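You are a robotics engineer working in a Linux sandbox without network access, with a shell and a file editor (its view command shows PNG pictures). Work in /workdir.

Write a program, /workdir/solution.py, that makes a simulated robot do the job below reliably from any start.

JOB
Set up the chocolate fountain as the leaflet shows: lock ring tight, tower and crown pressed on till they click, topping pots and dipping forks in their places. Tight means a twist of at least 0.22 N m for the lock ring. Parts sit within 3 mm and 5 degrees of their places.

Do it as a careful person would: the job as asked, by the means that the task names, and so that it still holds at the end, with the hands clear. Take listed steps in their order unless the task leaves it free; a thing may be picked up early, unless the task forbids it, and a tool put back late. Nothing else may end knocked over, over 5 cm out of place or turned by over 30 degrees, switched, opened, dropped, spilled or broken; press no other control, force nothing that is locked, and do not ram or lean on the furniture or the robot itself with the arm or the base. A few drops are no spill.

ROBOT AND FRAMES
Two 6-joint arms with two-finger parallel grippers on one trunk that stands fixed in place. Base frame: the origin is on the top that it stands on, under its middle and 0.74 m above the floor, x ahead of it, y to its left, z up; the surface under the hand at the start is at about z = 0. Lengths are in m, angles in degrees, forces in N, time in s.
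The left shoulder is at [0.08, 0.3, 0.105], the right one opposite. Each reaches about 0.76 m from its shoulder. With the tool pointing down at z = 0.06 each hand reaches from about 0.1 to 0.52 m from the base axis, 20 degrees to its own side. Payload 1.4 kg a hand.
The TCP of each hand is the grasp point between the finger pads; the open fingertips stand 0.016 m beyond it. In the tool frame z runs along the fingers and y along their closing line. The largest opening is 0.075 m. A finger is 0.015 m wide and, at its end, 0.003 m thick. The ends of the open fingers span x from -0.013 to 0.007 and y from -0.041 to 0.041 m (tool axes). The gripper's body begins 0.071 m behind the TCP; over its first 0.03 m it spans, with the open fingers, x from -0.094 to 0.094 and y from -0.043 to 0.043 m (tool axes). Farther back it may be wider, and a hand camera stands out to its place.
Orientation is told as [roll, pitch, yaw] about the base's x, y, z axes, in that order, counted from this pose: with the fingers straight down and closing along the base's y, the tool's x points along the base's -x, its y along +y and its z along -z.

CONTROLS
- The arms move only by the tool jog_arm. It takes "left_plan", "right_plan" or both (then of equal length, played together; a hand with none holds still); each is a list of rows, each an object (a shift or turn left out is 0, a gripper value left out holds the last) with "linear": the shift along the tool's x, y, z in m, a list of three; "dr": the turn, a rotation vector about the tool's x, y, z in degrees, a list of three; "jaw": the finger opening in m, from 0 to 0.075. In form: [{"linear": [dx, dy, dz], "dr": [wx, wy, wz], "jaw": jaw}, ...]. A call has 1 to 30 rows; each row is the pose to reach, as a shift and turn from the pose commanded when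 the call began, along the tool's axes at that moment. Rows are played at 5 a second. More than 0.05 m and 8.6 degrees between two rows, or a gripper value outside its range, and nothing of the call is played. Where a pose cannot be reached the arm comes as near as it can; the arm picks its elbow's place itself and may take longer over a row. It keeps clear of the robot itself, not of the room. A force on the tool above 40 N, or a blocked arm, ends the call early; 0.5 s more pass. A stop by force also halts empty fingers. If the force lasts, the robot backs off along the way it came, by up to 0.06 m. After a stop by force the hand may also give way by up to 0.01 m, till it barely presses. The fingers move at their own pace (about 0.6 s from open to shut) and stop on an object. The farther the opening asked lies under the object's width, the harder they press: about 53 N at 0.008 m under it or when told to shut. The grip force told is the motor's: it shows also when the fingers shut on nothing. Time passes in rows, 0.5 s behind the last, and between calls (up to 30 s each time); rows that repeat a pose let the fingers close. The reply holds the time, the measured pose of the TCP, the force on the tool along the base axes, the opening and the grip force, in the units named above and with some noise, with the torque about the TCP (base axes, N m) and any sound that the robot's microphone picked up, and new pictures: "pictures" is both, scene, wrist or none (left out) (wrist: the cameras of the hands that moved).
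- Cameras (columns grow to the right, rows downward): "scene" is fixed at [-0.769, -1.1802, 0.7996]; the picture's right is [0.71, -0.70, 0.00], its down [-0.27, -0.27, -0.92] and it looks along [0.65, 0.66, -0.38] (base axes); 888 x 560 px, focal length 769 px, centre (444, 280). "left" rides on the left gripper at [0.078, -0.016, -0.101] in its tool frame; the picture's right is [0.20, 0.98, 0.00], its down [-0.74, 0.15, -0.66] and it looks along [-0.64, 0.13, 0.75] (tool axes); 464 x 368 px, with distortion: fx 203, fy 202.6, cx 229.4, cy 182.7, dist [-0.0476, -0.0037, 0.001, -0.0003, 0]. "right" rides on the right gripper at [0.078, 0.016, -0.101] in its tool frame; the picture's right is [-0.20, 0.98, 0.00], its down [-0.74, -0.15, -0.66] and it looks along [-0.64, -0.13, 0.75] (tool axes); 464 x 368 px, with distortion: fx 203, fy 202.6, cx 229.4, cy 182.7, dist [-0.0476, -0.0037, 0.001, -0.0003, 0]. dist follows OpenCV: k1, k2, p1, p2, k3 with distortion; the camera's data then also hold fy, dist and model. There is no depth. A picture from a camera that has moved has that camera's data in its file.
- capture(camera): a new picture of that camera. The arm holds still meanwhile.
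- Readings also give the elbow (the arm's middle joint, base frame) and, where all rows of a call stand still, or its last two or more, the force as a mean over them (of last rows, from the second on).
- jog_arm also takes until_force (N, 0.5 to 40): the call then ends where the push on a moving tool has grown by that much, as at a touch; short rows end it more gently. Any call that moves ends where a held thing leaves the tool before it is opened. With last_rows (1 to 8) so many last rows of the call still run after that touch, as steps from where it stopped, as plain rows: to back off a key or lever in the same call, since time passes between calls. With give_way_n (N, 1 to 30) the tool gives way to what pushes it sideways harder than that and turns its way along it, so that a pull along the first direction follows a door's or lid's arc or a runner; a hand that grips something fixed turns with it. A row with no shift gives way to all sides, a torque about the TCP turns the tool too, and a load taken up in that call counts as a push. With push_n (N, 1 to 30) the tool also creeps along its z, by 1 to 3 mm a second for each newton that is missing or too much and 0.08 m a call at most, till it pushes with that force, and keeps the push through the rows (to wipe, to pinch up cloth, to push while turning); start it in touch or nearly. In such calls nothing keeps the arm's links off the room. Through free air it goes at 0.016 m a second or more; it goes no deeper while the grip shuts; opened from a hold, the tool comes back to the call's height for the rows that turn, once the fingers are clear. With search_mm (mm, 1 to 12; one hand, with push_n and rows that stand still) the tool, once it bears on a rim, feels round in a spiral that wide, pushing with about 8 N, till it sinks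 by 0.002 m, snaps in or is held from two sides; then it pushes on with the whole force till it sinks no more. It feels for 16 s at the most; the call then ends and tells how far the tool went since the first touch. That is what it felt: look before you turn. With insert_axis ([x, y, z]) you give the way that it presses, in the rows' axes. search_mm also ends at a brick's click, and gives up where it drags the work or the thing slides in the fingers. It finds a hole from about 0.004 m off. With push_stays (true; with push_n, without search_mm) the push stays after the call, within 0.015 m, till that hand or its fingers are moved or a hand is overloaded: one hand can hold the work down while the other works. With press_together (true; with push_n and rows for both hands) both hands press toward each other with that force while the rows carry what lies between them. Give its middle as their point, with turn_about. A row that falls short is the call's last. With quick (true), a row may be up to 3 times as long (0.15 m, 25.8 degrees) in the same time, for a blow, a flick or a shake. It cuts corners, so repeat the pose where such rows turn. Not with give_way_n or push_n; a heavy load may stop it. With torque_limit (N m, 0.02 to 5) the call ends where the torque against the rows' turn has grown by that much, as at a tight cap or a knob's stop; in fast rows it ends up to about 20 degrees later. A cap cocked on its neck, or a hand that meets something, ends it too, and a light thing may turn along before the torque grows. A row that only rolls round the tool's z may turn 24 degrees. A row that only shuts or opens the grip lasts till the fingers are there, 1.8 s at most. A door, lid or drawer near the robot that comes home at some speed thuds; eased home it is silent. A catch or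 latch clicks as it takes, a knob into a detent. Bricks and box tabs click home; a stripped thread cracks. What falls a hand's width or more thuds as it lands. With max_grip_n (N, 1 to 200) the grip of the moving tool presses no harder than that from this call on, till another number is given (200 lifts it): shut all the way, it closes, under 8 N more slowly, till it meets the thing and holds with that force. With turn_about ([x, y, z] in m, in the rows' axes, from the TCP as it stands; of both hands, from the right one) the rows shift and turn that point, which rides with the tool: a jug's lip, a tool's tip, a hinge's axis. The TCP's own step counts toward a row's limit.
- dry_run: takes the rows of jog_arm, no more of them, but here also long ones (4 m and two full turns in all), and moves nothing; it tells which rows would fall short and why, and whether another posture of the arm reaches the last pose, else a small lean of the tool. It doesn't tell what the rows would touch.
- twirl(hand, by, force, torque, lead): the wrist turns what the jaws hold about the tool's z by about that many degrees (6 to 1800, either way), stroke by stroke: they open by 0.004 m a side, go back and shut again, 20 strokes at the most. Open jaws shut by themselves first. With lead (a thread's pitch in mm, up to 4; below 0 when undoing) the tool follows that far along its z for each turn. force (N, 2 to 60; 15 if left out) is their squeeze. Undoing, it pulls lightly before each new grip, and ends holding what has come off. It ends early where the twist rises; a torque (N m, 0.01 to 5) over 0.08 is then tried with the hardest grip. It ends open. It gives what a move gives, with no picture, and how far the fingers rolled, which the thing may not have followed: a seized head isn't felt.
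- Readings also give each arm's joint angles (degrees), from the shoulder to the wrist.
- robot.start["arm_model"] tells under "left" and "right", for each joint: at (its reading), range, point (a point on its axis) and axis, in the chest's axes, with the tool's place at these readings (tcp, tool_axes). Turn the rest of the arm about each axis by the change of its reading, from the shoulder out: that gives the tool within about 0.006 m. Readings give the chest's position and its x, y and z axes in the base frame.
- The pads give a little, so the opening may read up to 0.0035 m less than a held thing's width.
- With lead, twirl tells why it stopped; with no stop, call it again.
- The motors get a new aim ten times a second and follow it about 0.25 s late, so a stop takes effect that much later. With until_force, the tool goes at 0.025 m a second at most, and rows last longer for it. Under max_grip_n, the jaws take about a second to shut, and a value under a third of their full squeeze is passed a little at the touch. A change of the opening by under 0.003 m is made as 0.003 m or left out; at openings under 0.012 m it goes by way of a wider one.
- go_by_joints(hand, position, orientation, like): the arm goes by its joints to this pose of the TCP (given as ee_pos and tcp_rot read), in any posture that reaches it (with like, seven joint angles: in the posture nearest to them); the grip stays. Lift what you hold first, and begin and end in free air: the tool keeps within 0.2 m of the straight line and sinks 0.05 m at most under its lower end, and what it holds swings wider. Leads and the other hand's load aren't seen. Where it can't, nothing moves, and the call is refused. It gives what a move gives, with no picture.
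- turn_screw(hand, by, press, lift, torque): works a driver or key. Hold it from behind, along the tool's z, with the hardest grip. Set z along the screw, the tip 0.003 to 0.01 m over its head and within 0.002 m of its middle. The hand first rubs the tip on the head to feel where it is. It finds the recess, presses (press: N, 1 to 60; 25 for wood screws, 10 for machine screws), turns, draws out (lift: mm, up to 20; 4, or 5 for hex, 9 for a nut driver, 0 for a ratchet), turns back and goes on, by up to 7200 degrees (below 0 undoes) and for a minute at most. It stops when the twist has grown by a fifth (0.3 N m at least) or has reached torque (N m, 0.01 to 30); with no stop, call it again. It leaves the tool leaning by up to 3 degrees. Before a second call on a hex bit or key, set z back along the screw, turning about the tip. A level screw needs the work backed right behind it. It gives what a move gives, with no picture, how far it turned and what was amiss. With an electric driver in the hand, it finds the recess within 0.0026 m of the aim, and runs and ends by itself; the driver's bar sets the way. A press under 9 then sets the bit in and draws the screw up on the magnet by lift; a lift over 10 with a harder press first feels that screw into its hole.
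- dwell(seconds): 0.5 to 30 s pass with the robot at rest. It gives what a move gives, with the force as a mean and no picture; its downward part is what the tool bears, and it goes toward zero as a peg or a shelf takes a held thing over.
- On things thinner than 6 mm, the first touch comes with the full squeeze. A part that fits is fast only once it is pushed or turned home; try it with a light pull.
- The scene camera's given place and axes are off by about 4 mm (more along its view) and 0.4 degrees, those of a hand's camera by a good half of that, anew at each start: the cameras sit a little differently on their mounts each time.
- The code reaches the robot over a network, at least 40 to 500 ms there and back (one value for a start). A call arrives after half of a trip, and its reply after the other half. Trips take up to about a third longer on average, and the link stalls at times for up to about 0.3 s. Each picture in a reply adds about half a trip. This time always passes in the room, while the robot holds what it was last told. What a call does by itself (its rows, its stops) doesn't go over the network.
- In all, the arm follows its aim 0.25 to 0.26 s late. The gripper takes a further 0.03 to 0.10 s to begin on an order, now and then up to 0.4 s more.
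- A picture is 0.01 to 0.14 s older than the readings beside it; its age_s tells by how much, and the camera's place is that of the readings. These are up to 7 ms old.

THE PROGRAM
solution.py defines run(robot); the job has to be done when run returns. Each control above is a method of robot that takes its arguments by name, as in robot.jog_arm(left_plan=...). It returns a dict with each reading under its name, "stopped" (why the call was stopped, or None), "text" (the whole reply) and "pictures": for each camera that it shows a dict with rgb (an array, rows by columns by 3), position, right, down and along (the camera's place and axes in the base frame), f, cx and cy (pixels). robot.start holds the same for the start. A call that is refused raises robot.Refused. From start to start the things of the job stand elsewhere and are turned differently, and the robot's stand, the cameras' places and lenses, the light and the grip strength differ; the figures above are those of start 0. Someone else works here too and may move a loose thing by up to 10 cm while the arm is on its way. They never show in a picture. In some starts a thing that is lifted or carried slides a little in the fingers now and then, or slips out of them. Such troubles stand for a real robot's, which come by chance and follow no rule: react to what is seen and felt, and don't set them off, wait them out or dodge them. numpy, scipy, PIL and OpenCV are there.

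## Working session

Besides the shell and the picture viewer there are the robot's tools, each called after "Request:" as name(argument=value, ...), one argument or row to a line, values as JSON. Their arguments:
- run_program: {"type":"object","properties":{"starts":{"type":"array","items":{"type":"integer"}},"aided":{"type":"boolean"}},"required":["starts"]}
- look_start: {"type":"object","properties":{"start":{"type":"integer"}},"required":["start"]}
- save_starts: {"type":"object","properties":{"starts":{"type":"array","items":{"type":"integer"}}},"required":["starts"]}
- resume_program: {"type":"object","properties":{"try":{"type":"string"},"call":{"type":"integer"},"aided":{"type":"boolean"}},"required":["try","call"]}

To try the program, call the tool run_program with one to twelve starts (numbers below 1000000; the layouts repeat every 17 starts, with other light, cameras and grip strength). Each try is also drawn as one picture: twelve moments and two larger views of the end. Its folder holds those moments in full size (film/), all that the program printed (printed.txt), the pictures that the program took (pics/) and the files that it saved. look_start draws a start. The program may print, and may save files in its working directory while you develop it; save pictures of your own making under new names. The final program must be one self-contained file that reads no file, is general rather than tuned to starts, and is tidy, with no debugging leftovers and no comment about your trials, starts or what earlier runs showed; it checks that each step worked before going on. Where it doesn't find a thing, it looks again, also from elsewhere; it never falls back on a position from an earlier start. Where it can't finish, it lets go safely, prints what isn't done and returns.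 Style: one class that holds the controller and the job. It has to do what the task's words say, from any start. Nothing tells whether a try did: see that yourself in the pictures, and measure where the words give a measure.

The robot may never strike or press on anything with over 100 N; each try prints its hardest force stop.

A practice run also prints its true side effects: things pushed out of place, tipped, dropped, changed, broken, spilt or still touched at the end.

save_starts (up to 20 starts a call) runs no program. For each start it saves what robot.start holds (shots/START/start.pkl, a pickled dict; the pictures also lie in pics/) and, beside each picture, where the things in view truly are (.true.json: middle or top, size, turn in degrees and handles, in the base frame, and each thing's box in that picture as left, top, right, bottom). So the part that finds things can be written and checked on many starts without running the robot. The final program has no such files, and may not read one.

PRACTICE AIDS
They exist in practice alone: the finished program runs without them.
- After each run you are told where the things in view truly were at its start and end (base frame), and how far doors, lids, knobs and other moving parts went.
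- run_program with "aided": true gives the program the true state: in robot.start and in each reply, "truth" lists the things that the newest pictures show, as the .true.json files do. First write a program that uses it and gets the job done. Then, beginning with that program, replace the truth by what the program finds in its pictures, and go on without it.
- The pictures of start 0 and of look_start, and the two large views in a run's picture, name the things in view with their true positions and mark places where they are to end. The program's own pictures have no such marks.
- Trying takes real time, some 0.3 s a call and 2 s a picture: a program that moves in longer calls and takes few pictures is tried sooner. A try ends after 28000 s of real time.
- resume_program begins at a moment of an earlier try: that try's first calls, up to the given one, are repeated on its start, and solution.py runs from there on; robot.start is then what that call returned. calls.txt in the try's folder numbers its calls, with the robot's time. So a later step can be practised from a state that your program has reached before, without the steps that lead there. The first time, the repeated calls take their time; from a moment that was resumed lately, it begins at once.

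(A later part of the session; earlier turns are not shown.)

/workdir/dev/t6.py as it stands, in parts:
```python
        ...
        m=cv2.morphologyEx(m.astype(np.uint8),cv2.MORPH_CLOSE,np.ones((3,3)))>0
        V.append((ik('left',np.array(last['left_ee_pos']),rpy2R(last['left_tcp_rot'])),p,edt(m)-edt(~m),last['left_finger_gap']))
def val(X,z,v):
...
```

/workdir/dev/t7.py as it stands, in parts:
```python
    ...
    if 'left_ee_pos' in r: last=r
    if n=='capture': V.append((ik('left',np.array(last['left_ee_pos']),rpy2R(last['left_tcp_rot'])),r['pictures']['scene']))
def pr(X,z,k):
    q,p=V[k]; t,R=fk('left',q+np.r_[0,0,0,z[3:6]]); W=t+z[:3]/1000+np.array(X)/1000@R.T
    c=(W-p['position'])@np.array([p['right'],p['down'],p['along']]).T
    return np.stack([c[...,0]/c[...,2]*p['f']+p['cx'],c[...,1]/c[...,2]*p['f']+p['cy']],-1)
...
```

View /workdir/v/a.png

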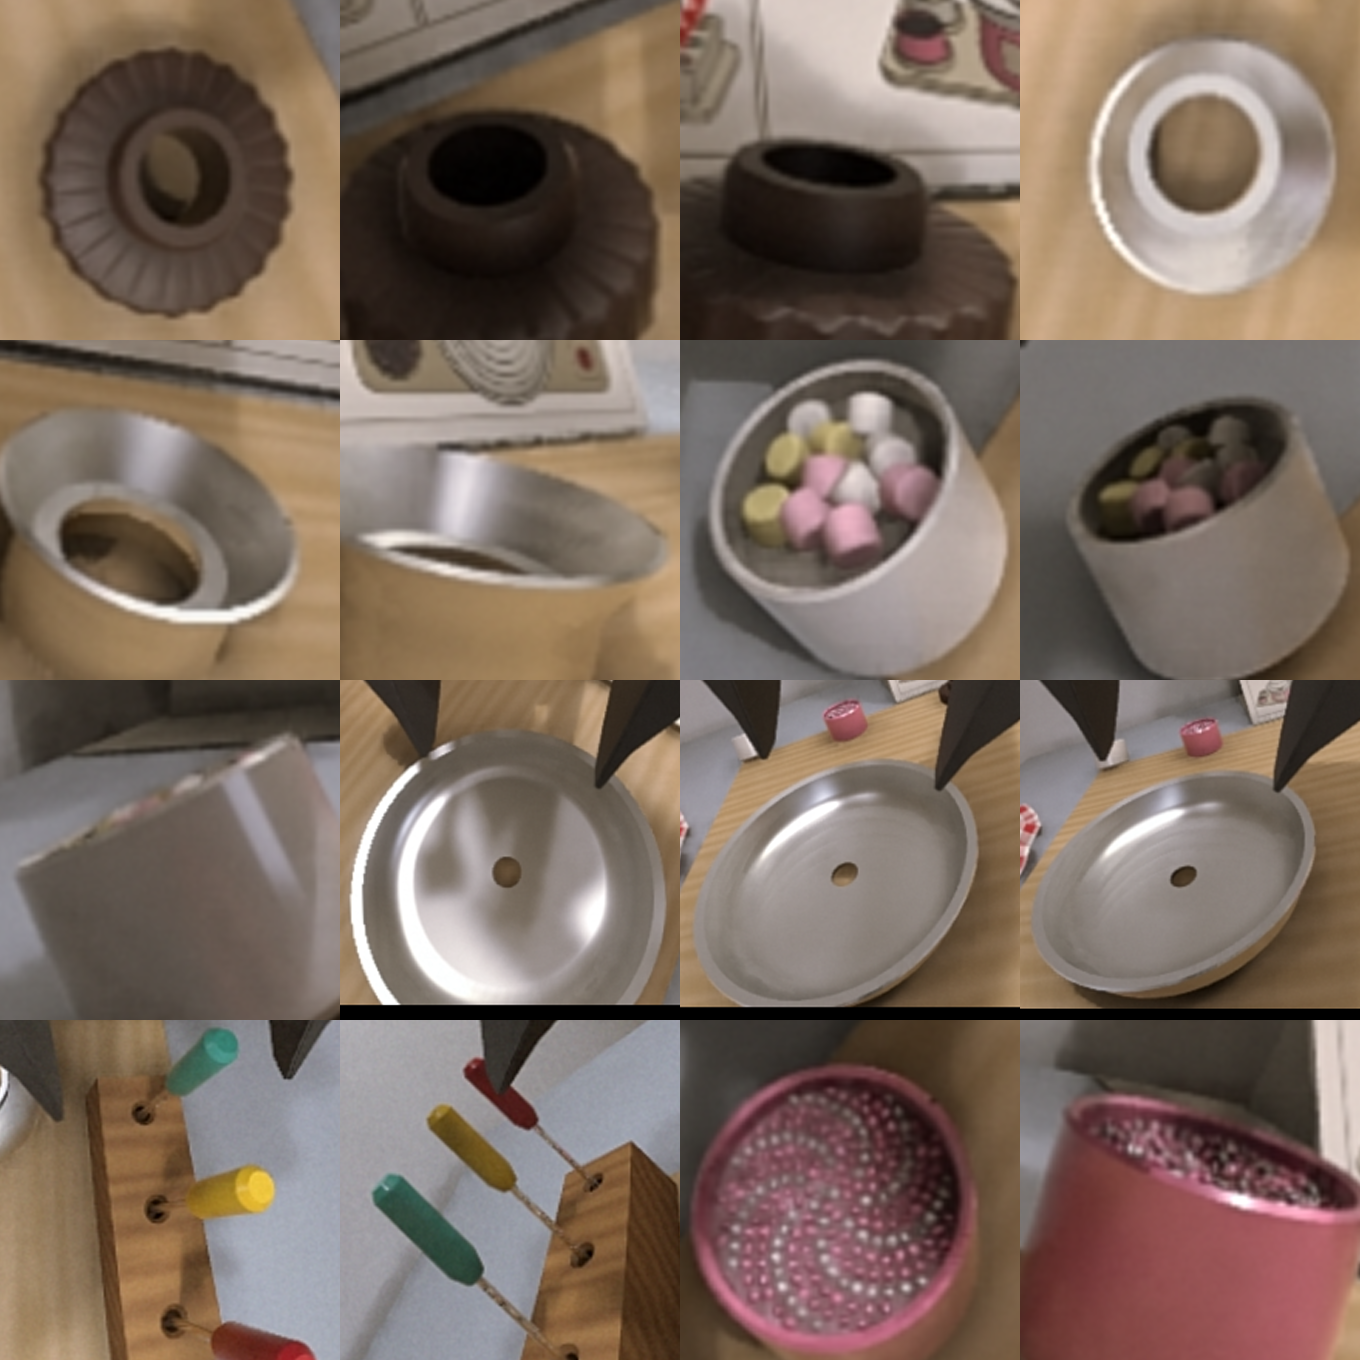

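```bash
mkdir -p /workdir/src; cd /workdir/src; cat > a_head.py <<'EOF'
"""Sets up the chocolate fountain in the leaflet's order.

Lengths are in mm, angles in degrees and poses are 4 x 4 matrices. Every thing
has a shape model whose edges are fitted to the hand cameras' pictures. One
Kalman filter turns these fits into the things' poses and the arms' errors.
"""
from types import SimpleNamespace

import cv2
import numpy as np
from scipy.sparse.csgraph import dijkstra
from scipy.spatial.transform import Rotation

SIDE = {'left': 1, 'right': -1}
UPPER_ARM, FOREARM, ELBOW_BEND, WRIST = 264.0, 252.24, 13.76, 74.0
TCP = (44.0, 0.0, 166.4)
JOINT_LOW = np.array([-148, -88, 26, -88, 2, -118])
JOINT_HIGH = np.array([173, 118, 175, 88, 178, 118])
MAST = ((50, 0, 0), (-120, 0, 550))
OPEN = 75.0
BOARD = 8.0

# An arm's errors in the filter: joint offsets, sag of four joints per N m, the
# foot's pose, the camera's pose, and what is left over at the present posture.
OFFSETS, SAG, FOOT, MOUNT, REST = (slice(0, 6), slice(6, 10), slice(10, 16),
                                   slice(16, 22), slice(22, 28))
ARM_MEAN = np.r_[np.zeros(6), 0.05, 0.1, 0.35, 1.0, np.zeros(18)]
ARM_SPREAD = np.r_[0.7, 1, 1, 3, 3, 3, 0.06, 0.12, 0.3, 0.5, 6, 4, 3, 0.5, 0.7, 0.3,
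                   2, 2, 2, 0.3, 0.3, 0.3, 0.6, 0.6, 0.6, 0.15, 0.15, 0.15]

# A finger in slices along the tool's z: z, least x, thickness.
FINGER = ((16, -7, 3), (8, -13, 4.5), (0, -20, 6), (-10, -31, 8.5), (-20, -42, 12),
          (-33, -60, 17), (-45, -100, 22), (-58, -100, 25), (-70, -48, 25))
FINGER_EDGE = 6.0

EOF
cat > b_shapes.py <<'EOF'
# Round bodies are closed (radius, height) outlines: up the outside, down the inside.
HOUSING = [(0, 9), (67.6, 9), (60.2, 64.9), (56.4, 69.2), (7.06, 69.2), (7.06, 87), (2.9, 87),
           (2.9, 100), (0.8, 103), (0, 103)]
SEAT = [(29, 9), (29, 15.8), (25.9, 15.8), (25.9, 9)]
HOLE = [(11.3, 44.6), (11.3, 44.9), (5.7, 44.9), (5.7, 44.6)]
BASIN = [(8, 0), (58, 0), (66, 3), (71, 9), (76.5, 28.5), (80, 28.5), (80, 30), (75, 30),
         (69.5, 9.5), (65, 4), (58, 1.5), (8, 1.5)]
RING = [(7.6, 0), (23.2, 0), (23.2, 12), (12.6, 12), (13.2, 18), (12, 22), (7.6, 22)]
AUGER = [(0, 0), (6, 0), (6, 14), (4, 14), (4, 108), (6, 108), (6, 122), (4.5, 124), (0, 124)]
TOWER = [(14, 0), (23, 0), (23, 38), (20.5, 38), (20.5, 68), (18, 68), (18, 98), (15, 98),
         (15, 120), (13.5, 120)]
LARGE = [(58, 0), (56, 6), (50, 12), (40, 17), (24, 20), (24, 29), (21.5, 29), (21.5, 18)]
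MEDIUM = [(47, 0), (45.5, 5.5), (41, 11), (33, 15.5), (21.5, 18), (21.5, 27), (19, 27), (19, 16)]
SMALL = [(36, 0), (35, 5), (32, 10), (26, 14), (18.5, 16), (18.5, 25), (16, 25), (16, 14)]
CROWN = [(16, 0), (18.5, 0), (18.6, 10), (25, 21), (23.8, 21), (16.5, 11), (12, 11), (12, 9), (16, 9)]
POT = [(0, 0), (22.5, 0), (23.5, 32), (21.5, 32), (21.5, 24), (0, 24)]
FORK = [(0, 0), (1.5, 0), (1.5, 65), (3.5, 65), (6, 69), (6.01, 103), (4.5, 105), (0, 105)]

SEATS = {'white pot': (-124.3, 34.5), 'pink pot': (-124.3, -34.5)}
HOLES = {'yellow fork': (125.4, 40), 'teal fork': (125.4, 0), 'red fork': (125.4, -40)}
SHAPES = {
    'base': dict(outline=HOUSING, colour='pink',
                 extras=[(SEAT, at) for at in SEATS.values()] + [(HOLE, at) for at in HOLES.values()],
                 boxes=[((-160, -72, 0), (160, 72, 9), 20), ((108.4, -58, 9), (142.4, 58, 44.6), 0)]),
    'basin': dict(outline=BASIN, colour='grey'),
    'lock ring': dict(outline=RING, colour='dark'),
    'auger': dict(outline=AUGER, colour='grey', helix=(12, 16, 106, 18)),
    'tower': dict(outline=TOWER, colour='grey'),
    'large tier': dict(outline=LARGE, colour='grey'),
    'medium tier': dict(outline=MEDIUM, colour='grey'),
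    'small tier': dict(outline=SMALL, colour='grey'),
    'crown': dict(outline=CROWN, colour='grey'),
    'white pot': dict(outline=POT, colour='grey'),
    'pink pot': dict(outline=POT, colour='pink'),
    'yellow fork': dict(outline=FORK, colour='yellow'),
    'teal fork': dict(outline=FORK, colour='teal'),
    'red fork': dict(outline=FORK, colour='red'),
}


EOF
cat > c_math.py <<'EOF'
def twist(v):
    """Poses from rows of a shift and a rotation vector."""
    v = np.asarray(v, float)
    pose = shift(v[..., 0], v[..., 1], v[..., 2])
    turns = Rotation.from_rotvec(v[..., 3:].reshape(-1, 3), degrees=True)
    pose[..., :3, :3] = turns.as_matrix().reshape(v.shape[:-1] + (3, 3))
    return pose


def untwist(pose):
    turns = Rotation.from_matrix(pose[..., :3, :3].reshape(-1, 3, 3)).as_rotvec(degrees=True)
    return np.concatenate([pose[..., :3, 3], turns.reshape(pose.shape[:-2] + (3,))], -1)


def shift(x, y, z):
    pose = np.tile(np.eye(4), np.broadcast(x, y, z).shape + (1, 1))
    pose[..., 0, 3], pose[..., 1, 3], pose[..., 2, 3] = x, y, z
    return pose


def turn(axis, angle):
    i, j = {'x': (1, 2), 'y': (2, 0), 'z': (0, 1)}[axis]
    pose = np.tile(np.eye(4), np.shape(angle) + (1, 1))
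    pose[..., i, i] = pose[..., j, j] = cos(angle)
    pose[..., j, i], pose[..., i, j] = sin(angle), -sin(angle)
    return pose


def inverse(pose):
    back = pose.copy()
    back[..., :3, :3] = np.swapaxes(pose[..., :3, :3], -1, -2)
    back[..., :3, 3] = -np.einsum('...ji,...j->...i', pose[..., :3, :3], pose[..., :3, 3])
    return back


def carry(pose, points):
    """Rows of points, moved by one pose or by each of many."""
    return points @ np.swapaxes(pose[..., :3, :3], -1, -2) + pose[..., None, :3, 3]


def lean(pose):
    """The angle between a pose's z and the vertical."""
    return np.degrees(np.arccos(np.clip(pose[..., 2, 2], -1, 1)))


def sin(angle):
    return np.sin(np.radians(angle))


def cos(angle):
    return np.cos(np.radians(angle))


def atan(y, x):
    return np.degrees(np.arctan2(y, x))


def norm(v):
    return np.sqrt(np.einsum('...i,...i', v, v))


def to_segment(points, a, b):
    a, along = np.asarray(a, float), np.subtract(b, a)
    share = np.clip((points - a) @ along / (along @ along), 0, 1)
    return norm(points - a - share[..., None] * along)


EOF
cat > d_init.py <<'EOF'
class Fountain:
    """The controller and the job."""

    def __init__(self, robot):
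        self.robot = robot
        self.reading = dict(robot.start)
        self.random = np.random.default_rng(0)
        self.model = {name: self.build(**shape) for name, shape in SHAPES.items()}
        self.aim = {hand: self.read_pose(hand) for hand in SIDE}
        self.mount = {hand: inverse(self.aim[hand]) @ self.told_camera(robot.start['pictures'][hand])
                      for hand in SIDE}
        self.jaw = dict.fromkeys(SIDE, OPEN)
        self.held = dict.fromkeys(SIDE)
        self.anchor = {}
        self.views = []
        self.sounds = ''
        self.slot, size = {}, 0
        for name in [*SIDE, *SHAPES]:
            count = len(ARM_MEAN) if name in SIDE else 6
            self.slot[name], size = np.arange(size, size + count), size + count
        self.state, self.spread = np.zeros(size), np.zeros((size, size))
        self.posture = {hand: self.joints(hand) for hand in SIDE}
        for hand in SIDE:
            self.state[self.slot[hand]] = ARM_MEAN
            self.reset(self.slot[hand], np.diag(ARM_SPREAD ** 2))

    # ---- Kinematics ----

    def read_pose(self, hand):
        """The tool's pose as the motors tell it."""
        roll, pitch, yaw = self.reading[hand + '_tcp_rot']
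        place = 1000 * np.array(self.reading[hand + '_ee_pos'])
        return shift(*place) @ turn('z', yaw) @ turn('y', pitch) @ turn('x', roll) @ turn('y', 180)

    def joints(self, hand):
        return self.told_joints(hand, self.read_pose(hand))

    @staticmethod
    def chain(hand, q, foot=np.eye(4)):
        """The frames of the shoulder, the elbow, the two wrist joints and the tool."""
        side = SIDE[hand]
        q = np.moveaxis(np.asarray(q, float), -1, 0)
        shoulder = shift(60, 300 * side, 105) @ foot @ turn('z', -side * q[0]) @ shift(20, 0, 0)
        elbow = shoulder @ turn('y', q[1]) @ shift(0, 0, UPPER_ARM)
        wrist = elbow @ turn('y', q[2] - ELBOW_BEND) @ shift(0, 0, FOREARM)
        swivel = wrist @ turn('y', q[3] + ELBOW_BEND) @ shift(0, 0, WRIST)
        tool = swivel @ turn('x', side * (90 - q[4])) @ turn('z', -side * q[5]) @ shift(*TCP)
        return shoulder, elbow, wrist, swivel, tool

    @staticmethod
    def told_joints(hand, tool):
        """The joint angles at which the motors would tell these tool poses."""
        side = SIDE[hand]
        x, y, z = np.moveaxis((tool @ shift(*np.negative(TCP)))[..., :3, 3] - (60, 300 * side, 105), -1, 0)
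        heading = atan(y, x)
        local = turn('z', -heading) @ tool
        pitch = atan(local[..., 0, 2], local[..., 2, 2]) % 360
        swivel = np.degrees(np.arcsin(np.clip(local[..., 1, 2], -1, 1)))
        out, up = np.hypot(x, y) - 20 - WRIST * sin(pitch), z - WRIST * cos(pitch)
        bend = (out ** 2 + up ** 2 - UPPER_ARM ** 2 - FOREARM ** 2) / (2 * UPPER_ARM * FOREARM)
        bend = np.degrees(np.arccos(np.clip(bend, -1, 1)))
        shoulder = atan(out, up) - atan(FOREARM * sin(bend), UPPER_ARM + FOREARM * cos(bend))
        elbow = bend + ELBOW_BEND
        return np.stack([-side * heading, shoulder, elbow, pitch - shoulder - elbow, 90 + side * swivel,
                         -side * atan(local[..., 1, 0], local[..., 1, 1])], -1)

    def links(self, hand, q, state=None):
        """Where the arm's frames truly are at these readings."""
        errors = (self.state if state is None else state)[..., self.slot[hand]]
        q = np.asarray(q, float)
        pitch = q[..., 1:4].sum(-1)
        wrist = (0.98 + 0.6 * sin(q[..., 4])) * sin(pitch)
        elbow = wrist + 4.57 * sin(q[..., 1] + q[..., 2] - ELBOW_BEND)
        loads = np.stack([elbow + 7.9 * sin(q[..., 1]), elbow, wrist, 0.6 * cos(pitch) * -cos(q[..., 4])], -1)
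        true = q + errors[..., OFFSETS]
        true[..., 1:5] += errors[..., SAG] * loads
        *frames, tool = self.chain(hand, true, twist(errors[..., FOOT]))
        return (*frames, tool @ twist(errors[..., REST]))

    def tool(self, hand, state=None):
        """Where the tool truly is now."""
        return self.links(hand, self.joints(hand), state)[-1]

    def solve(self, hand, tool):
        """The readings at which the tool truly has these poses."""
        q = self.told_joints(hand, tool)
        for _ in range(3):
            q = self.told_joints(hand, self.chain(hand, q)[-1] @ inverse(self.links(hand, q)[-1]) @ tool)
        return q

    def joint_room(self, hand, q):
        """How far the joints are from their limits, both as read and truly."""
        offsets = self.state[self.slot[hand]][OFFSETS]
        return np.minimum(q + np.minimum(offsets, 0) - JOINT_LOW, JOINT_HIGH - q - np.maximum(offsets, 0)).min(-1)

    # ---- Shape models ----

    @staticmethod
    def build(outline, colour, extras=(), boxes=(), helix=None):
        """A thing's edges, its surfaces and its distance fields."""
        curves, cones, sides, fields = [], [], [], []
        for body, (x, y) in [(outline, (0, 0)), *extras]:
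            corners = np.array(body, float)
            steps = np.roll(corners, -1, 0) - corners
            ways = steps / norm(steps)[:, None]
            sharp = (ways * np.roll(ways, 1, 0)).sum(1) < cos(38)
            for (r, z), (dr, dz), is_sharp in zip(corners, steps, sharp):
                if is_sharp and r > 2:
                    around = np.linspace(0, 360, int(6.3 * r))
                    curves.append(np.c_[x + r * cos(around), y + r * sin(around), z + 0 * around])
                if r + dr / 2 > 0:
                    cones.append((x, y, r, z, dr, dz or 0.01))
                if dz > 1.5:
                    shares = np.arange(1, np.hypot(dr, dz) - 0.5) / np.hypot(dr, dz)
                    sides += [(x, y, r + dr * s, z + dz * s, dr / dz) for s in shares]
            solid = np.zeros((2 * int(corners[:, 1].max() + 100), 2 * int(corners[:, 0].max() + 50)), np.uint8)
            cv2.fillPoly(solid, [np.int32(np.round(2 * (corners + (0, 50))))], 1)
            if helix:
                solid[2 * (50 + helix[1]):2 * (50 + helix[2]), :2 * helix[0]] = 1
            fields.append(((x, y), cv2.distanceTransform(1 - solid, cv2.DIST_L2, 5) / 2 - 3.0 * solid))
        for (x0, y0, z0), (x1, y1, z1), trim in boxes:
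            lines = [((x0 + trim, y, z1), (x1 - trim, y, z1)) for y in (y0, y1)]
            lines += [((x, y0 + trim, z1), (x, y1 - trim, z1)) for x in (x0, x1)]
            lines += [((x, y, z0), (x, y, z1)) for x in (x0, x1) for y in (y0, y1) if not trim]
            curves += [np.linspace(a, b, int(norm(np.subtract(b, a)) / 2)) for a, b in lines]
        if helix:
            r, low, high, pitch = helix
            z = np.arange(low, high, pitch / 6.3 / r)
            curves.append(np.c_[r * cos(360 * z / pitch), r * sin(360 * z / pitch), z])
        points = np.vstack([(c[1:] + c[:-1]) / 2 for c in curves])
        tangents = np.vstack([np.diff(c, axis=0) for c in curves])
        radius, height = np.max(outline, 0)
        middle = np.array([0, 0, height / 2])
        return SimpleNamespace(points=points, tangents=tangents / norm(tangents)[:, None], cones=np.array(cones),
                               sides=np.array(sides), boxes=[box[:2] for box in boxes], fields=fields,
                               radius=radius, height=height, middle=middle,
                               extent=norm(points - middle).max() + 5, colour=colour)

    def gap(self, name, points):
        """The distance of points in a thing's frame from that thing, exact up to 50 mm."""
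        model, gaps = self.model[name], []
        for (x, y), field in model.fields:
            row = np.clip(2 * points[:, 2] + 100.5, 0, field.shape[0] - 1)
            column = np.clip(2 * np.hypot(points[:, 0] - x, points[:, 1] - y) + 0.5, 0, field.shape[1] - 1)
            gaps.append(field[row.astype(int), column.astype(int)])
        gaps += [norm(points - np.clip(points, low, high)) for low, high in model.boxes]
        return np.min(gaps, 0)

    def hides(self, name, points, eye):
        """Which points the thing hides from the eye, all in the thing's frame."""
        model = self.model[name]
        length = norm(eye - points)
        ray = (eye - points) / length[:, None]
        x, y, r, z, dr, dz = model.cones.T
        px, py, pz = points[:, :1] - x, points[:, 1:2] - y, points[:, 2:] - z
        wide, widening = r + pz * dr / dz, ray[:, 2:] * dr / dz
        a = ray[:, :1] ** 2 + ray[:, 1:2] ** 2 - widening ** 2 + 1e-12
        b = px * ray[:, :1] + py * ray[:, 1:2] - wide * widening
        square = b * b - a * (px * px + py * py - wide * wide)
        hidden = np.zeros(len(points), bool)
        for sign in (-1, 1):
            far = (sign * np.sqrt(np.maximum(square, 0)) - b) / a
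            share = (pz + far * ray[:, 2:]) / dz
            hidden |= ((square > 0) & (far > 1.5) & (far < length[:, None]) & (share > 0) & (share < 1)).any(1)
        for low, high in model.boxes:
            one, other = (np.add(low, 0.4) - points) / (ray + 1e-9), (np.add(high, -0.4) - points) / (ray + 1e-9)
            enters, leaves = np.minimum(one, other).max(1), np.maximum(one, other).min(1)
            hidden |= (enters < leaves) & (leaves > 0) & (enters < length)
        return hidden

    def edges(self, name, seen, camera=None, spacing=3.0):
        """Points and tangents of the edges that show when the thing is at `seen` before a camera.

        Given the camera's pose, edges behind other things are left out too.
        """
        model = self.model[name]
        eye = inverse(seen)[:3, 3]
        stride = max(1, round(spacing * norm(eye - model.middle) / 203))
        x, y, r, z, slope = model.sides[::stride].T
        grazing = (r + slope * (eye[2] - z)) / (np.hypot(eye[0] - x, eye[1] - y) + 1e-9)
        points, tangents = [model.points[::stride]], [model.tangents[::stride]]
        for sign in (-1, 1):
            at = atan(eye[1] - y, eye[0] - x) + sign * np.degrees(np.arccos(np.clip(grazing, -1, 1)))
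            points.append(np.c_[x + r * cos(at), y + r * sin(at), z][abs(grazing) < 0.98])
            tangents.append(np.c_[slope * cos(at), slope * sin(at), np.ones(len(z))][abs(grazing) < 0.98])
        points, tangents = np.vstack(points), np.vstack(tangents)
        shows = ~self.hides(name, points, eye)
        points, tangents = points[shows], tangents[shows]
        for other in self.anchor if camera is not None else ():
            into = inverse(self.pose(other)) @ camera
            near = to_segment(self.model[other].middle, into[:3, 3], carry(into @ seen, model.middle[None])[0])
            if other != name and near < model.extent + self.model[other].extent:
                shows = ~self.hides(other, carry(into @ seen, points), into[:3, 3])
                points, tangents = points[shows], tangents[shows]
        return points, tangents

EOF
cat > e_vision.py <<'EOF'
    # ---- Pictures ----

    @staticmethod
    def told_camera(picture):
        pose = shift(*(1000 * np.array(picture['position'])))
        axes = np.column_stack([picture['right'], picture['down'], picture['along']])
        pose[:3, :3] = Rotation.from_matrix(axes).as_matrix()
        return pose

    @staticmethod
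    def project(view, points):
        """The pixels of points in the camera's frame."""
        lens = view.lens
        depth = np.maximum(points[..., 2], 1.0)
        x, y = points[..., 0] / depth, points[..., 1] / depth
        k1, k2, p1, p2, k3 = lens['dist']
        square = np.minimum(x * x + y * y, 3.0)
        scale = 1 + square * (k1 + square * (k2 + square * k3))
        return np.stack([lens['f'] * (x * scale + 2 * p1 * x * y + p2 * (square + 2 * x * x)) + lens['cx'],
                         lens['fy'] * (y * scale + 2 * p2 * x * y + p1 * (square + 2 * y * y)) + lens['cy']], -1)

    @staticmethod
    def pick_pixels(image, pixels, *layer):
        """An image's values at these pixels; outside it, those at its border."""
        columns = np.clip(pixels[..., 0] + 0.5, 0, image.shape[1] - 1).astype(int)
        rows = np.clip(pixels[..., 1] + 0.5, 0, image.shape[0] - 1).astype(int)
        return image[(rows, columns, *layer)]

    def uncovered(self, view):
        """The part of a picture that the hand itself doesn't cover."""
        covered = np.ones(view.lens['rgb'].shape[:2], np.uint8)
        covered[3:-3, 3:-3] = 0
        half = view.gap / 2
        pieces = [[(x, side * y, z) for z, back, thick in pair for x in (back, FINGER_EDGE)
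                   for y in (half, half + thick)] for pair in zip(FINGER, FINGER[1:]) for side in (-1, 1)]
        pieces.append([(x, y, z) for x in (-94, 8) for y in (-45, 45) for z in (-62, -160)])
        for piece in pieces:
            pixels = self.project(view, carry(inverse(view.mount), np.array(piece, float)))
            cv2.fillConvexPoly(covered, cv2.convexHull(np.int32(pixels)), 1)
        return cv2.dilate(covered, np.ones((7, 7), np.uint8)) == 0

    def look(self, hand):
        """Takes a picture with a hand's camera."""
        picture = self.robot.capture(camera=hand)['pictures'][hand]
        view = SimpleNamespace(hand=hand, q=self.joints(hand), lens=picture, maps={},
                               gap=1000 * self.reading[hand + '_finger_gap'],
                               mount=inverse(self.read_pose(hand)) @ self.told_camera(picture),
                               image=cv2.GaussianBlur(picture['rgb'].astype(np.float32), (0, 0), 0.7))
        view.free = self.uncovered(view)
        rest = self.slot[hand][REST]
        kept = np.exp(-norm(view.q - self.posture[hand]) / 25)
        self.state[rest] *= kept
        self.spread[rest] *= kept
        self.spread[:, rest] *= kept
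        self.spread[rest, rest] += (1 - kept ** 2) * ARM_SPREAD[REST] ** 2
        self.posture[hand] = view.q
        return view

    def camera(self, view, state=None):
        state = self.state if state is None else state
        error = twist(state[..., self.slot[view.hand][MOUNT]])
        return self.links(view.hand, view.q, state)[-1] @ view.mount @ error

    @staticmethod
    def edge_map(view, blur):
        """How clearly an edge of each of eight directions passes near each pixel."""
        if blur not in view.maps:
            across, down = cv2.Sobel(view.image, -1, 1, 0) / 8, cv2.Sobel(view.image, -1, 0, 1) / 8
            layers = []
            for angle in np.arange(8) * 22.5:
                strength = norm(across * cos(angle) + down * sin(angle))
                strength = np.maximum(strength - 1.5 * norm(down * cos(angle) - across * sin(angle)) - 1, 0)
                strength = np.float32(view.free * strength / (strength + 4))
                near = cv2.GaussianBlur(cv2.dilate(strength, np.ones((2 * blur - 1,) * 2)), (0, 0), 0.6 * blur)
                layers.append((near - 0.7 * cv2.blur(near, (31, 31))) * view.free)
            view.maps[blur] = np.stack(layers, -1).astype(np.float16)
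        return view.maps[blur]

    def score(self, view, name, seen, guesses, blur, camera=None):
        """How well the picture bears out each of many poses before the camera, all near `seen`."""
        points, tangents = self.edges(name, seen, camera)
        stride = max(1, len(points) // 120)
        points, tangents = points[::stride], tangents[::stride]
        pixels = self.project(view, carry(guesses, points))
        along = self.project(view, carry(seen, points + 0.1 * tangents)) - self.project(view, carry(seen, points))
        direction = np.round(atan(along[:, 0], -along[:, 1]) / 22.5).astype(int) % 8
        found = self.pick_pixels(self.edge_map(view, blur), pixels, direction)
        return found.sum(-1, dtype=float) / (len(points) + 5)

    def match(self, view, seen, points, tangents, reach):
        """Seeks each edge point in the picture, across the edge and up to `reach` pixels away."""
        pixels = self.project(view, carry(seen, points))
        shows = self.pick_pixels(view.free, pixels)
        points, pixels = points[shows], pixels[shows]
        if not len(points):
            return points, pixels, np.zeros(0), np.zeros(0, bool)
        along = self.project(view, carry(seen, points + 0.1 * tangents[shows])) - pixels
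        along /= norm(along)[:, None] + 1e-9
        across = np.c_[-along[:, 1], along[:, 0]]
        steps = np.arange(-reach - 1, reach + 1.01, 0.5)
        lines = [np.float32(pixels[:, None] + steps[:, None] * across[:, None] + k * along[:, None])
                 for k in (-1, 0, 1)]
        lines = np.array([cv2.remap(view.image, line, None, cv2.INTER_LINEAR) for line in lines])
        profile = lines.mean(0)
        rise = norm(profile[:, 2:] - profile[:, :-2])
        aslant = norm(lines[2] - lines[0])[:, 2:-2] / 2
        peak = (rise[:, 1:-1] >= rise[:, 2:]) & (rise[:, 1:-1] > rise[:, :-2]) & (rise[:, 1:-1] > 2 * aslant)
        merit = peak * np.sqrt(rise[:, 1:-1]) * np.exp(-0.5 * (steps[2:-2] / (0.6 * reach)) ** 2)
        rows, best = np.arange(len(points)), merit.argmax(1) + 1
        before, top, after = (rise[rows, best + k] for k in (-1, 0, 1))
        offset = steps[best + 1] + 0.25 * (before - after) / np.minimum(before - 2 * top + after, -1e-6)
        found = (merit.max(1) > 0) & (top > 2.5)
        return points, across, np.where(found, offset, 0), found

    def refine(self, view, name, seen, expected, doubt, camera=None, reaches=(4, 3, 2, 1.5, 1.5)):
        """Fits a thing's edges to the picture, starting at `seen` and drawn toward `expected`."""
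        pull = np.linalg.inv(doubt + 1e-6 * np.eye(6))
        nudges = twist(np.vstack([np.zeros(6), 0.01 * np.eye(6)]))
        for reach in reaches:
            points, across, offset, found = self.match(view, seen, *self.edges(name, seen, camera), reach)
            pixels = self.project(view, carry(seen @ nudges, points))
            slopes = ((pixels[1:] - pixels[0]) * across).sum(-1).T / 0.01
            strayed, step = untwist(inverse(expected) @ seen), np.zeros(6)
            for _ in range(3):
                weights = found / (1 + ((offset - slopes @ step) / (0.3 * reach)) ** 2) / 0.7 ** 2
                knows = slopes.T @ (slopes * weights[:, None])
                step = np.linalg.solve(knows + pull, slopes.T @ (weights * offset) - pull @ strayed)
            seen = seen @ twist(step)
        left = offset - slopes @ step
        hits = (found & (abs(left) < 0.7)).sum()
        strayed = untwist(inverse(expected) @ seen)
        return SimpleNamespace(seen=seen, knows=knows, urge=slopes.T @ (weights * left), hits=hits,
                               count=len(points), share=hits / (len(points) + 3), surprise=strayed @ pull @ strayed)

    # ---- The filter ----

    def reset(self, indices, doubt):
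        self.spread[indices] = self.spread[:, indices] = 0
        self.spread[np.ix_(indices, indices)] = doubt

    def holder(self, name):
        return next((hand for hand in SIDE if self.held[hand] == name), None)

    def pose(self, name, state=None):
        """A thing's pose in the room."""
        state = self.state if state is None else state
        pose = self.anchor[name] @ twist(state[..., self.slot[name]])
        return self.tool(self.holder(name), state) @ pose if self.holder(name) else pose

    def suppose(self, name, pose, spread):
        """Starts a thing's estimate anew; the spread is along and about the room's axes."""
        hand = self.holder(name)
        self.anchor[name] = inverse(self.tool(hand)) @ pose if hand else pose
        self.state[self.slot[name]] = 0
        axes = np.kron(np.eye(2), pose[:3, :3])
        self.reset(self.slot[name], axes.T @ np.diag(np.square(spread)) @ axes)

    def predict(self, view, name, state):
        """A thing's pose before the camera, and how that changes with the state."""
        used = np.concatenate([self.slot[key] for key in {view.hand, name, self.holder(name) or name}])
        states = np.tile(state, (len(used) + 1, 1))
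        states[np.arange(len(used)) + 1, used] += 0.001
        seen = inverse(self.camera(view, states)) @ self.pose(name, states)
        slopes = np.zeros((6, len(state)))
        slopes[:, used] = untwist(inverse(seen[0]) @ seen[1:]).T / 0.001
        return seen[0], slopes

    def locate(self, view, name):
        """The best fit of a thing within the doubt that the filter has of it."""
        expected, slopes = self.predict(view, name, self.state)
        doubt = slopes @ self.spread @ slopes.T + 1e-6 * np.eye(6)
        camera = self.camera(view)
        points = self.edges(name, expected, camera)[0]
        pixels = self.project(view, carry(expected, points))
        if self.pick_pixels(view.free, pixels).sum() < 12:
            return None
        root = np.linalg.cholesky(doubt)
        draws = self.random.normal(size=(1500, 6))
        wander = np.median(norm(self.project(view, carry(expected @ twist(draws[:40] @ root.T), points)) - pixels))
        starts = [expected]
        if wander > 1.5:
            for blur, scatter in ((3, 0), (2, 3.0), (1, 1.5)):
                if scatter:
                    draws = np.repeat(draws[:25], 30, 0) + self.random.normal(size=(750, 6)) * min(scatter / wander, 0.7)
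                else:
                    draws *= 1.4
                merit = self.score(view, name, expected, expected @ twist(draws @ root.T), blur, camera)
                draws = draws[np.argsort(0.002 * norm(draws) ** 2 - merit)]
            starts += list(expected @ twist(draws[[0, 3, 12]] @ root.T))
        fits = [self.refine(view, name, start, expected, doubt, camera) for start in starts]
        return max(fits, key=lambda fit: fit.share - 0.003 * fit.surprise)

    def absorb(self, view, name, fit):
        """Updates the filter with a fit."""
        soften = np.eye(6) + fit.knows @ np.diag([0.2, 0.2, 0.2, 0.15, 0.15, 0.15]) ** 2
        knows, urge = np.linalg.solve(soften, fit.knows), np.linalg.solve(soften, fit.urge)
        state = self.state
        for _ in range(3):
            seen, slopes = self.predict(view, name, state)
            before = untwist(inverse(fit.seen) @ seen) + slopes @ (self.state - state)
            gain = self.spread @ slopes.T @ np.linalg.inv(np.eye(6) + knows @ slopes @ self.spread @ slopes.T)
            state = self.state + gain @ (urge - knows @ before)
        self.state = state
        self.spread -= gain @ knows @ slopes @ self.spread
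        self.spread = (self.spread + self.spread.T) / 2

    def observe(self, view, name, least=0.45):
        """Measures a thing in a picture; tells whether it was there."""
        fit = self.locate(view, name)
        if fit is None or fit.share < least or fit.surprise > 40:
            return False
        self.absorb(view, name, fit)
        return True

EOF
cat > f_motion.py <<'EOF'
    # ---- Clearance and paths ----

    @staticmethod
    def finger_balls(gap):
        balls = []
        for z, back, thick in FINGER[:-1]:
            r = thick / 2
            balls += [(x, side * (gap / 2 + r), min(z, FINGER[0][0] - r), r) for side in (-1, 1)
                      for x in np.linspace(back + r, FINGER_EDGE - r, 3 + (z < -5) + 2 * (z < -40))]
        return np.array(balls)

    def hand_balls(self, hand, gap):
        """The hand as balls (x, y, z, radius) in the tool's frame; the camera's is the last."""
        lens = self.mount[hand] @ shift(0, 0, -14)
        body = [(x, y, -74, 13) for x in np.linspace(-82, -6, 5) for y in np.linspace(-32, 32, 4)]
        body += [(-84, 0, -96, 17)] + [(-44, 0, z, 31) for z in (-100, -125, -150, -175)]
        body += [(*p, 7) for p in np.linspace((-5, 0, -123), lens[:3, 3], 6)[:-1]] + [(*lens[:3, 3], 18)]
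        return np.vstack([self.finger_balls(gap), body])

    @staticmethod
    def arm_balls(frames):
        """The upper arm, the forearm and the wrist's motors as centres and radii."""
        shoulder, elbow, wrist = (frame[..., None, :3, 3] for frame in frames[:3])
        shares = np.linspace(0, 1, 7)[:, None]
        motor = carry(frames[3], np.array([(-42.0, 0, 0), (-65, 0, 0)]))
        centres = np.concatenate([shoulder + shares * (elbow - shoulder), elbow + shares * (wrist - elbow), motor], -2)
        return centres, np.r_[np.full(14, 42.0), 37, 37]

    def fixed_gap(self, points):
        """The distance from the board, from the leaflet behind it and from the cloths at its ends."""
        x, y, z = np.moveaxis(points - self.board, -1, 0)
        leaflet = np.maximum((180 - x) * cos(30) + z * sin(30), np.maximum(abs(y) - 200, z - 265))
        right_cloth = np.maximum(np.maximum(y + 440, z - 120), x - 110)
        left_cloth = np.maximum(np.maximum(455 - y, z - 55), x - 120)
        return np.min([z - BOARD, leaflet + self.slack, right_cloth + self.slack, left_cloth + self.slack], 0)

    def things_gap(self, points, names):
        flat = points.reshape(-1, 3)
        gaps = np.full(len(flat), 50.0)
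        for name in names:
            model, pose = self.model[name], self.pose(name)
            near = np.flatnonzero(norm(flat - carry(pose, model.middle[None])) < model.extent + 50)
            gaps[near] = np.minimum(gaps[near], self.gap(name, carry(inverse(pose), flat[near])))
        return gaps.reshape(points.shape[:-1])

    def clearance(self, hand, q, gap=None, skip=(), load=None):
        """The least free space round the arm at each row of joints, negative where they can't be had.

        `load` holds the points of a carried thing in the tool's frame.
        """
        frames = self.links(hand, q)
        balls = self.hand_balls(hand, 1000 * self.reading[hand + '_finger_gap'] if gap is None else gap)
        if load is not None:
            balls = np.vstack([np.c_[load, np.zeros(len(load))], balls])
        arm, arm_radii = self.arm_balls(frames)
        centres = np.concatenate([arm[:, 7:], carry(frames[-1], balls[:, :3])], 1)
        radii = np.r_[arm_radii[7:], balls[:, 3]]
        other = next(key for key in SIDE if key != hand)
        names = [name for name in self.anchor if name not in (*skip, self.held[hand])]
        gaps = np.minimum(self.fixed_gap(centres), self.things_gap(centres, names))
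        gaps = np.minimum(gaps, centres[..., 2] - self.ceiling)
        room = (gaps - radii).min(1)

        robot = to_segment(centres, *MAST) - 55
        for side in SIDE.values():
            robot = np.minimum(robot, to_segment(centres, (60, 300 * side, 0), (60, 300 * side, 100)) - 80)
        shoulder, along = arm[:, :1], arm[:, 6:7] - arm[:, :1]
        share = np.clip(((centres[:, 7:] - shoulder) * along).sum(-1) / UPPER_ARM ** 2, 0, 1)
        robot[:, 7:] = np.minimum(robot[:, 7:], norm(centres[:, 7:] - shoulder - share[..., None] * along) - 62)
        far = self.links(other, self.joints(other))
        spine = [frame[:3, 3] for frame in far] + [carry(far[3], np.array([[-65.0, 0, 0]]))[0]]
        spine += list(carry(far[4], np.array([(-44.0, 0, -65), self.mount[other][:3, 3]])))
        for a, b, width in ((0, 1, 70), (1, 2, 70), (2, 6, 65), (3, 5, 60), (6, 4, 80), (6, 7, 45)):
            robot = np.minimum(robot, to_segment(centres, spine[a], spine[b]) - width)
        allowed = ((robot - radii).min(1) > 0) & (self.joint_room(hand, q) > 1.5)
        return np.where(allowed, room, -10.0)

    def load(self, hand):
        """Points all over the thing that a hand holds, in the tool's frame."""
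        name = self.held[hand]
        if name is None:
            return None
        points = self.model[name].points
        return carry(inverse(self.tool(hand)) @ self.pose(name), points[::max(1, len(points) // 50)])

    def route(self, hand, goal, margin=14.0):
        """Joint waypoints to the goal through free air, keeping a carried thing about as upright as it is."""
        start, load, name = self.joints(hand), self.load(hand), self.held[hand]
        ends = np.array([start, goal])
        spare = np.minimum(self.clearance(hand, ends, load=load), margin) - 1.5
        in_hand = inverse(self.tool(hand)) @ self.pose(name) if name else np.eye(4)
        tipping = lean(self.links(hand, ends)[-1] @ in_hand).max() + 12 if name else 180

        def passable(q):
            away = norm(q[:, None] - ends)
            need = np.minimum(spare + 0.5 * away, margin).min(1)
            return (self.clearance(hand, q, load=load) >= need) & (lean(self.links(hand, q)[-1] @ in_hand) <= tipping)

        def free(a, b):
            return passable(np.linspace(a, b, int(abs(b - a).max() / 1.5) + 2)).all()

        if free(start, goal):
            return [goal]
        for scatter in (1.0, 2.0, 3.0):
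            shares = self.random.choice([0, 0, 1, 1, 0.25, 0.5, 0.75], size=(600, 1))
            noise = self.random.normal(size=(600, 6)) * self.random.uniform(0.1, scatter, (600, 1))
            nodes = start + shares * (goal - start) + noise * (15, 15, 15, 15, 15, 25)
            if tipping < 45:
                carried = self.links(hand, nodes)[-1] @ in_hand
                upright = shift(*carried[:, :3, 3].T) @ turn('z', atan(carried[:, 1, 0], carried[:, 0, 0]))
                nodes = self.solve(hand, upright @ inverse(in_hand))
            nodes = np.vstack([ends, nodes[passable(nodes)][:150]])
            cost = norm((nodes[:, None] - nodes) * (1, 1, 1, 0.6, 0.6, 0.4)) ** 1.2 + 10
            cost[0, 1] = cost[1, 0] = 0
            checked = set()
            while len(checked) < 250:
                total, previous = dijkstra(cost, indices=1, return_predecessors=True)
                if np.isinf(total[0]):
                    break
                path = [0]
                while path[-1] != 1:
                    path.append(previous[path[-1]])
                for a, b in zip(path, path[1:]):
                    if (a, b) not in checked:
                        checked.add((a, b))
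                        if not free(nodes[a], nodes[b]):
                            cost[a, b] = cost[b, a] = 0
                            break
                else:
                    return list(nodes[path[1:]])
        return None

    # ---- Moving ----

    def take_reply(self, reply):
        self.reading.update({key: value for key, value in reply.items() if key.startswith(tuple(SIDE))})
        self.sounds += reply['text']

    def play(self, hand, poses, jaw=None, **options):
        """Commands poses in the motors' terms; tells whether all of them were played."""
        if jaw is not None:
            self.jaw[hand] = float(np.clip(jaw, 0, OPEN))
        for first in range(0, len(poses), 30):
            part = np.array(poses[first:first + 30])
            rows = [{'linear': (step[:3] / 1000).tolist(), 'dr': step[3:].tolist(), 'jaw': self.jaw[hand] / 1000}
                    for step in untwist(inverse(self.aim[hand]) @ part)]
            reply = self.robot.jog_arm(**{hand + '_plan': rows}, **options)
            self.take_reply(reply)
            self.aim[hand] = part[-1]
            if reply['stopped'] or any('out of reach' in key for key in reply):
                self.aim[hand] = self.read_pose(hand)
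                return False
        return True

    def follow(self, hand, waypoints, pace=40.0, **options):
        """Plays a path of joint waypoints, easing in and out."""
        corners = [self.told_joints(hand, self.aim[hand]), *waypoints]
        poses = self.chain(hand, np.vstack([np.linspace(a, b, 150) for a, b in zip(corners, corners[1:])]))[-1]
        steps = untwist(inverse(poses[:-1]) @ poses[1:])
        rows = np.r_[0, np.cumsum(np.maximum(norm(steps[:, :3]) / pace, norm(steps[:, 3:]) / 7))]
        strides = np.arange(int(rows[-1]) + 3)
        strides = np.cumsum(np.minimum(np.minimum(strides, strides[::-1]) + 1, 3) / 3)
        chosen = np.minimum(np.searchsorted(rows, strides / strides[-1] * rows[-1]), len(poses) - 1)
        return self.play(hand, [*poses[chosen], poses[-1]], **options)

    def travel(self, hand, goal):
        """Goes to these joints through free air; tells whether it got there."""
        waypoints = self.route(hand, goal)
        return waypoints is not None and self.follow(hand, waypoints, 30.0 if self.held[hand] else 40.0)

    def viewpoints(self, hand, target, distances, slants=(0, 55), count=3000):
        """Joint rows from which the camera has the target in the clear part of its picture."""
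        uniform = lambda low, high: self.random.uniform(low, high, count)
        cameras = (shift(*target) @ turn('z', uniform(0, 360)) @ turn('y', 180 + uniform(*slants))
                   @ shift(0, 0, -uniform(*distances)) @ turn('z', uniform(0, 360))
                   @ turn('y', uniform(-15, 15)) @ turn('x', uniform(-26, -16)))
        q = self.solve(hand, cameras @ inverse(self.mount[hand]))
        q = q[self.joint_room(hand, q) > 4]
        return q[self.clearance(hand, q, load=self.load(hand)) > 22] if len(q) else q

EOF
echo ok
```

```text
ok
```

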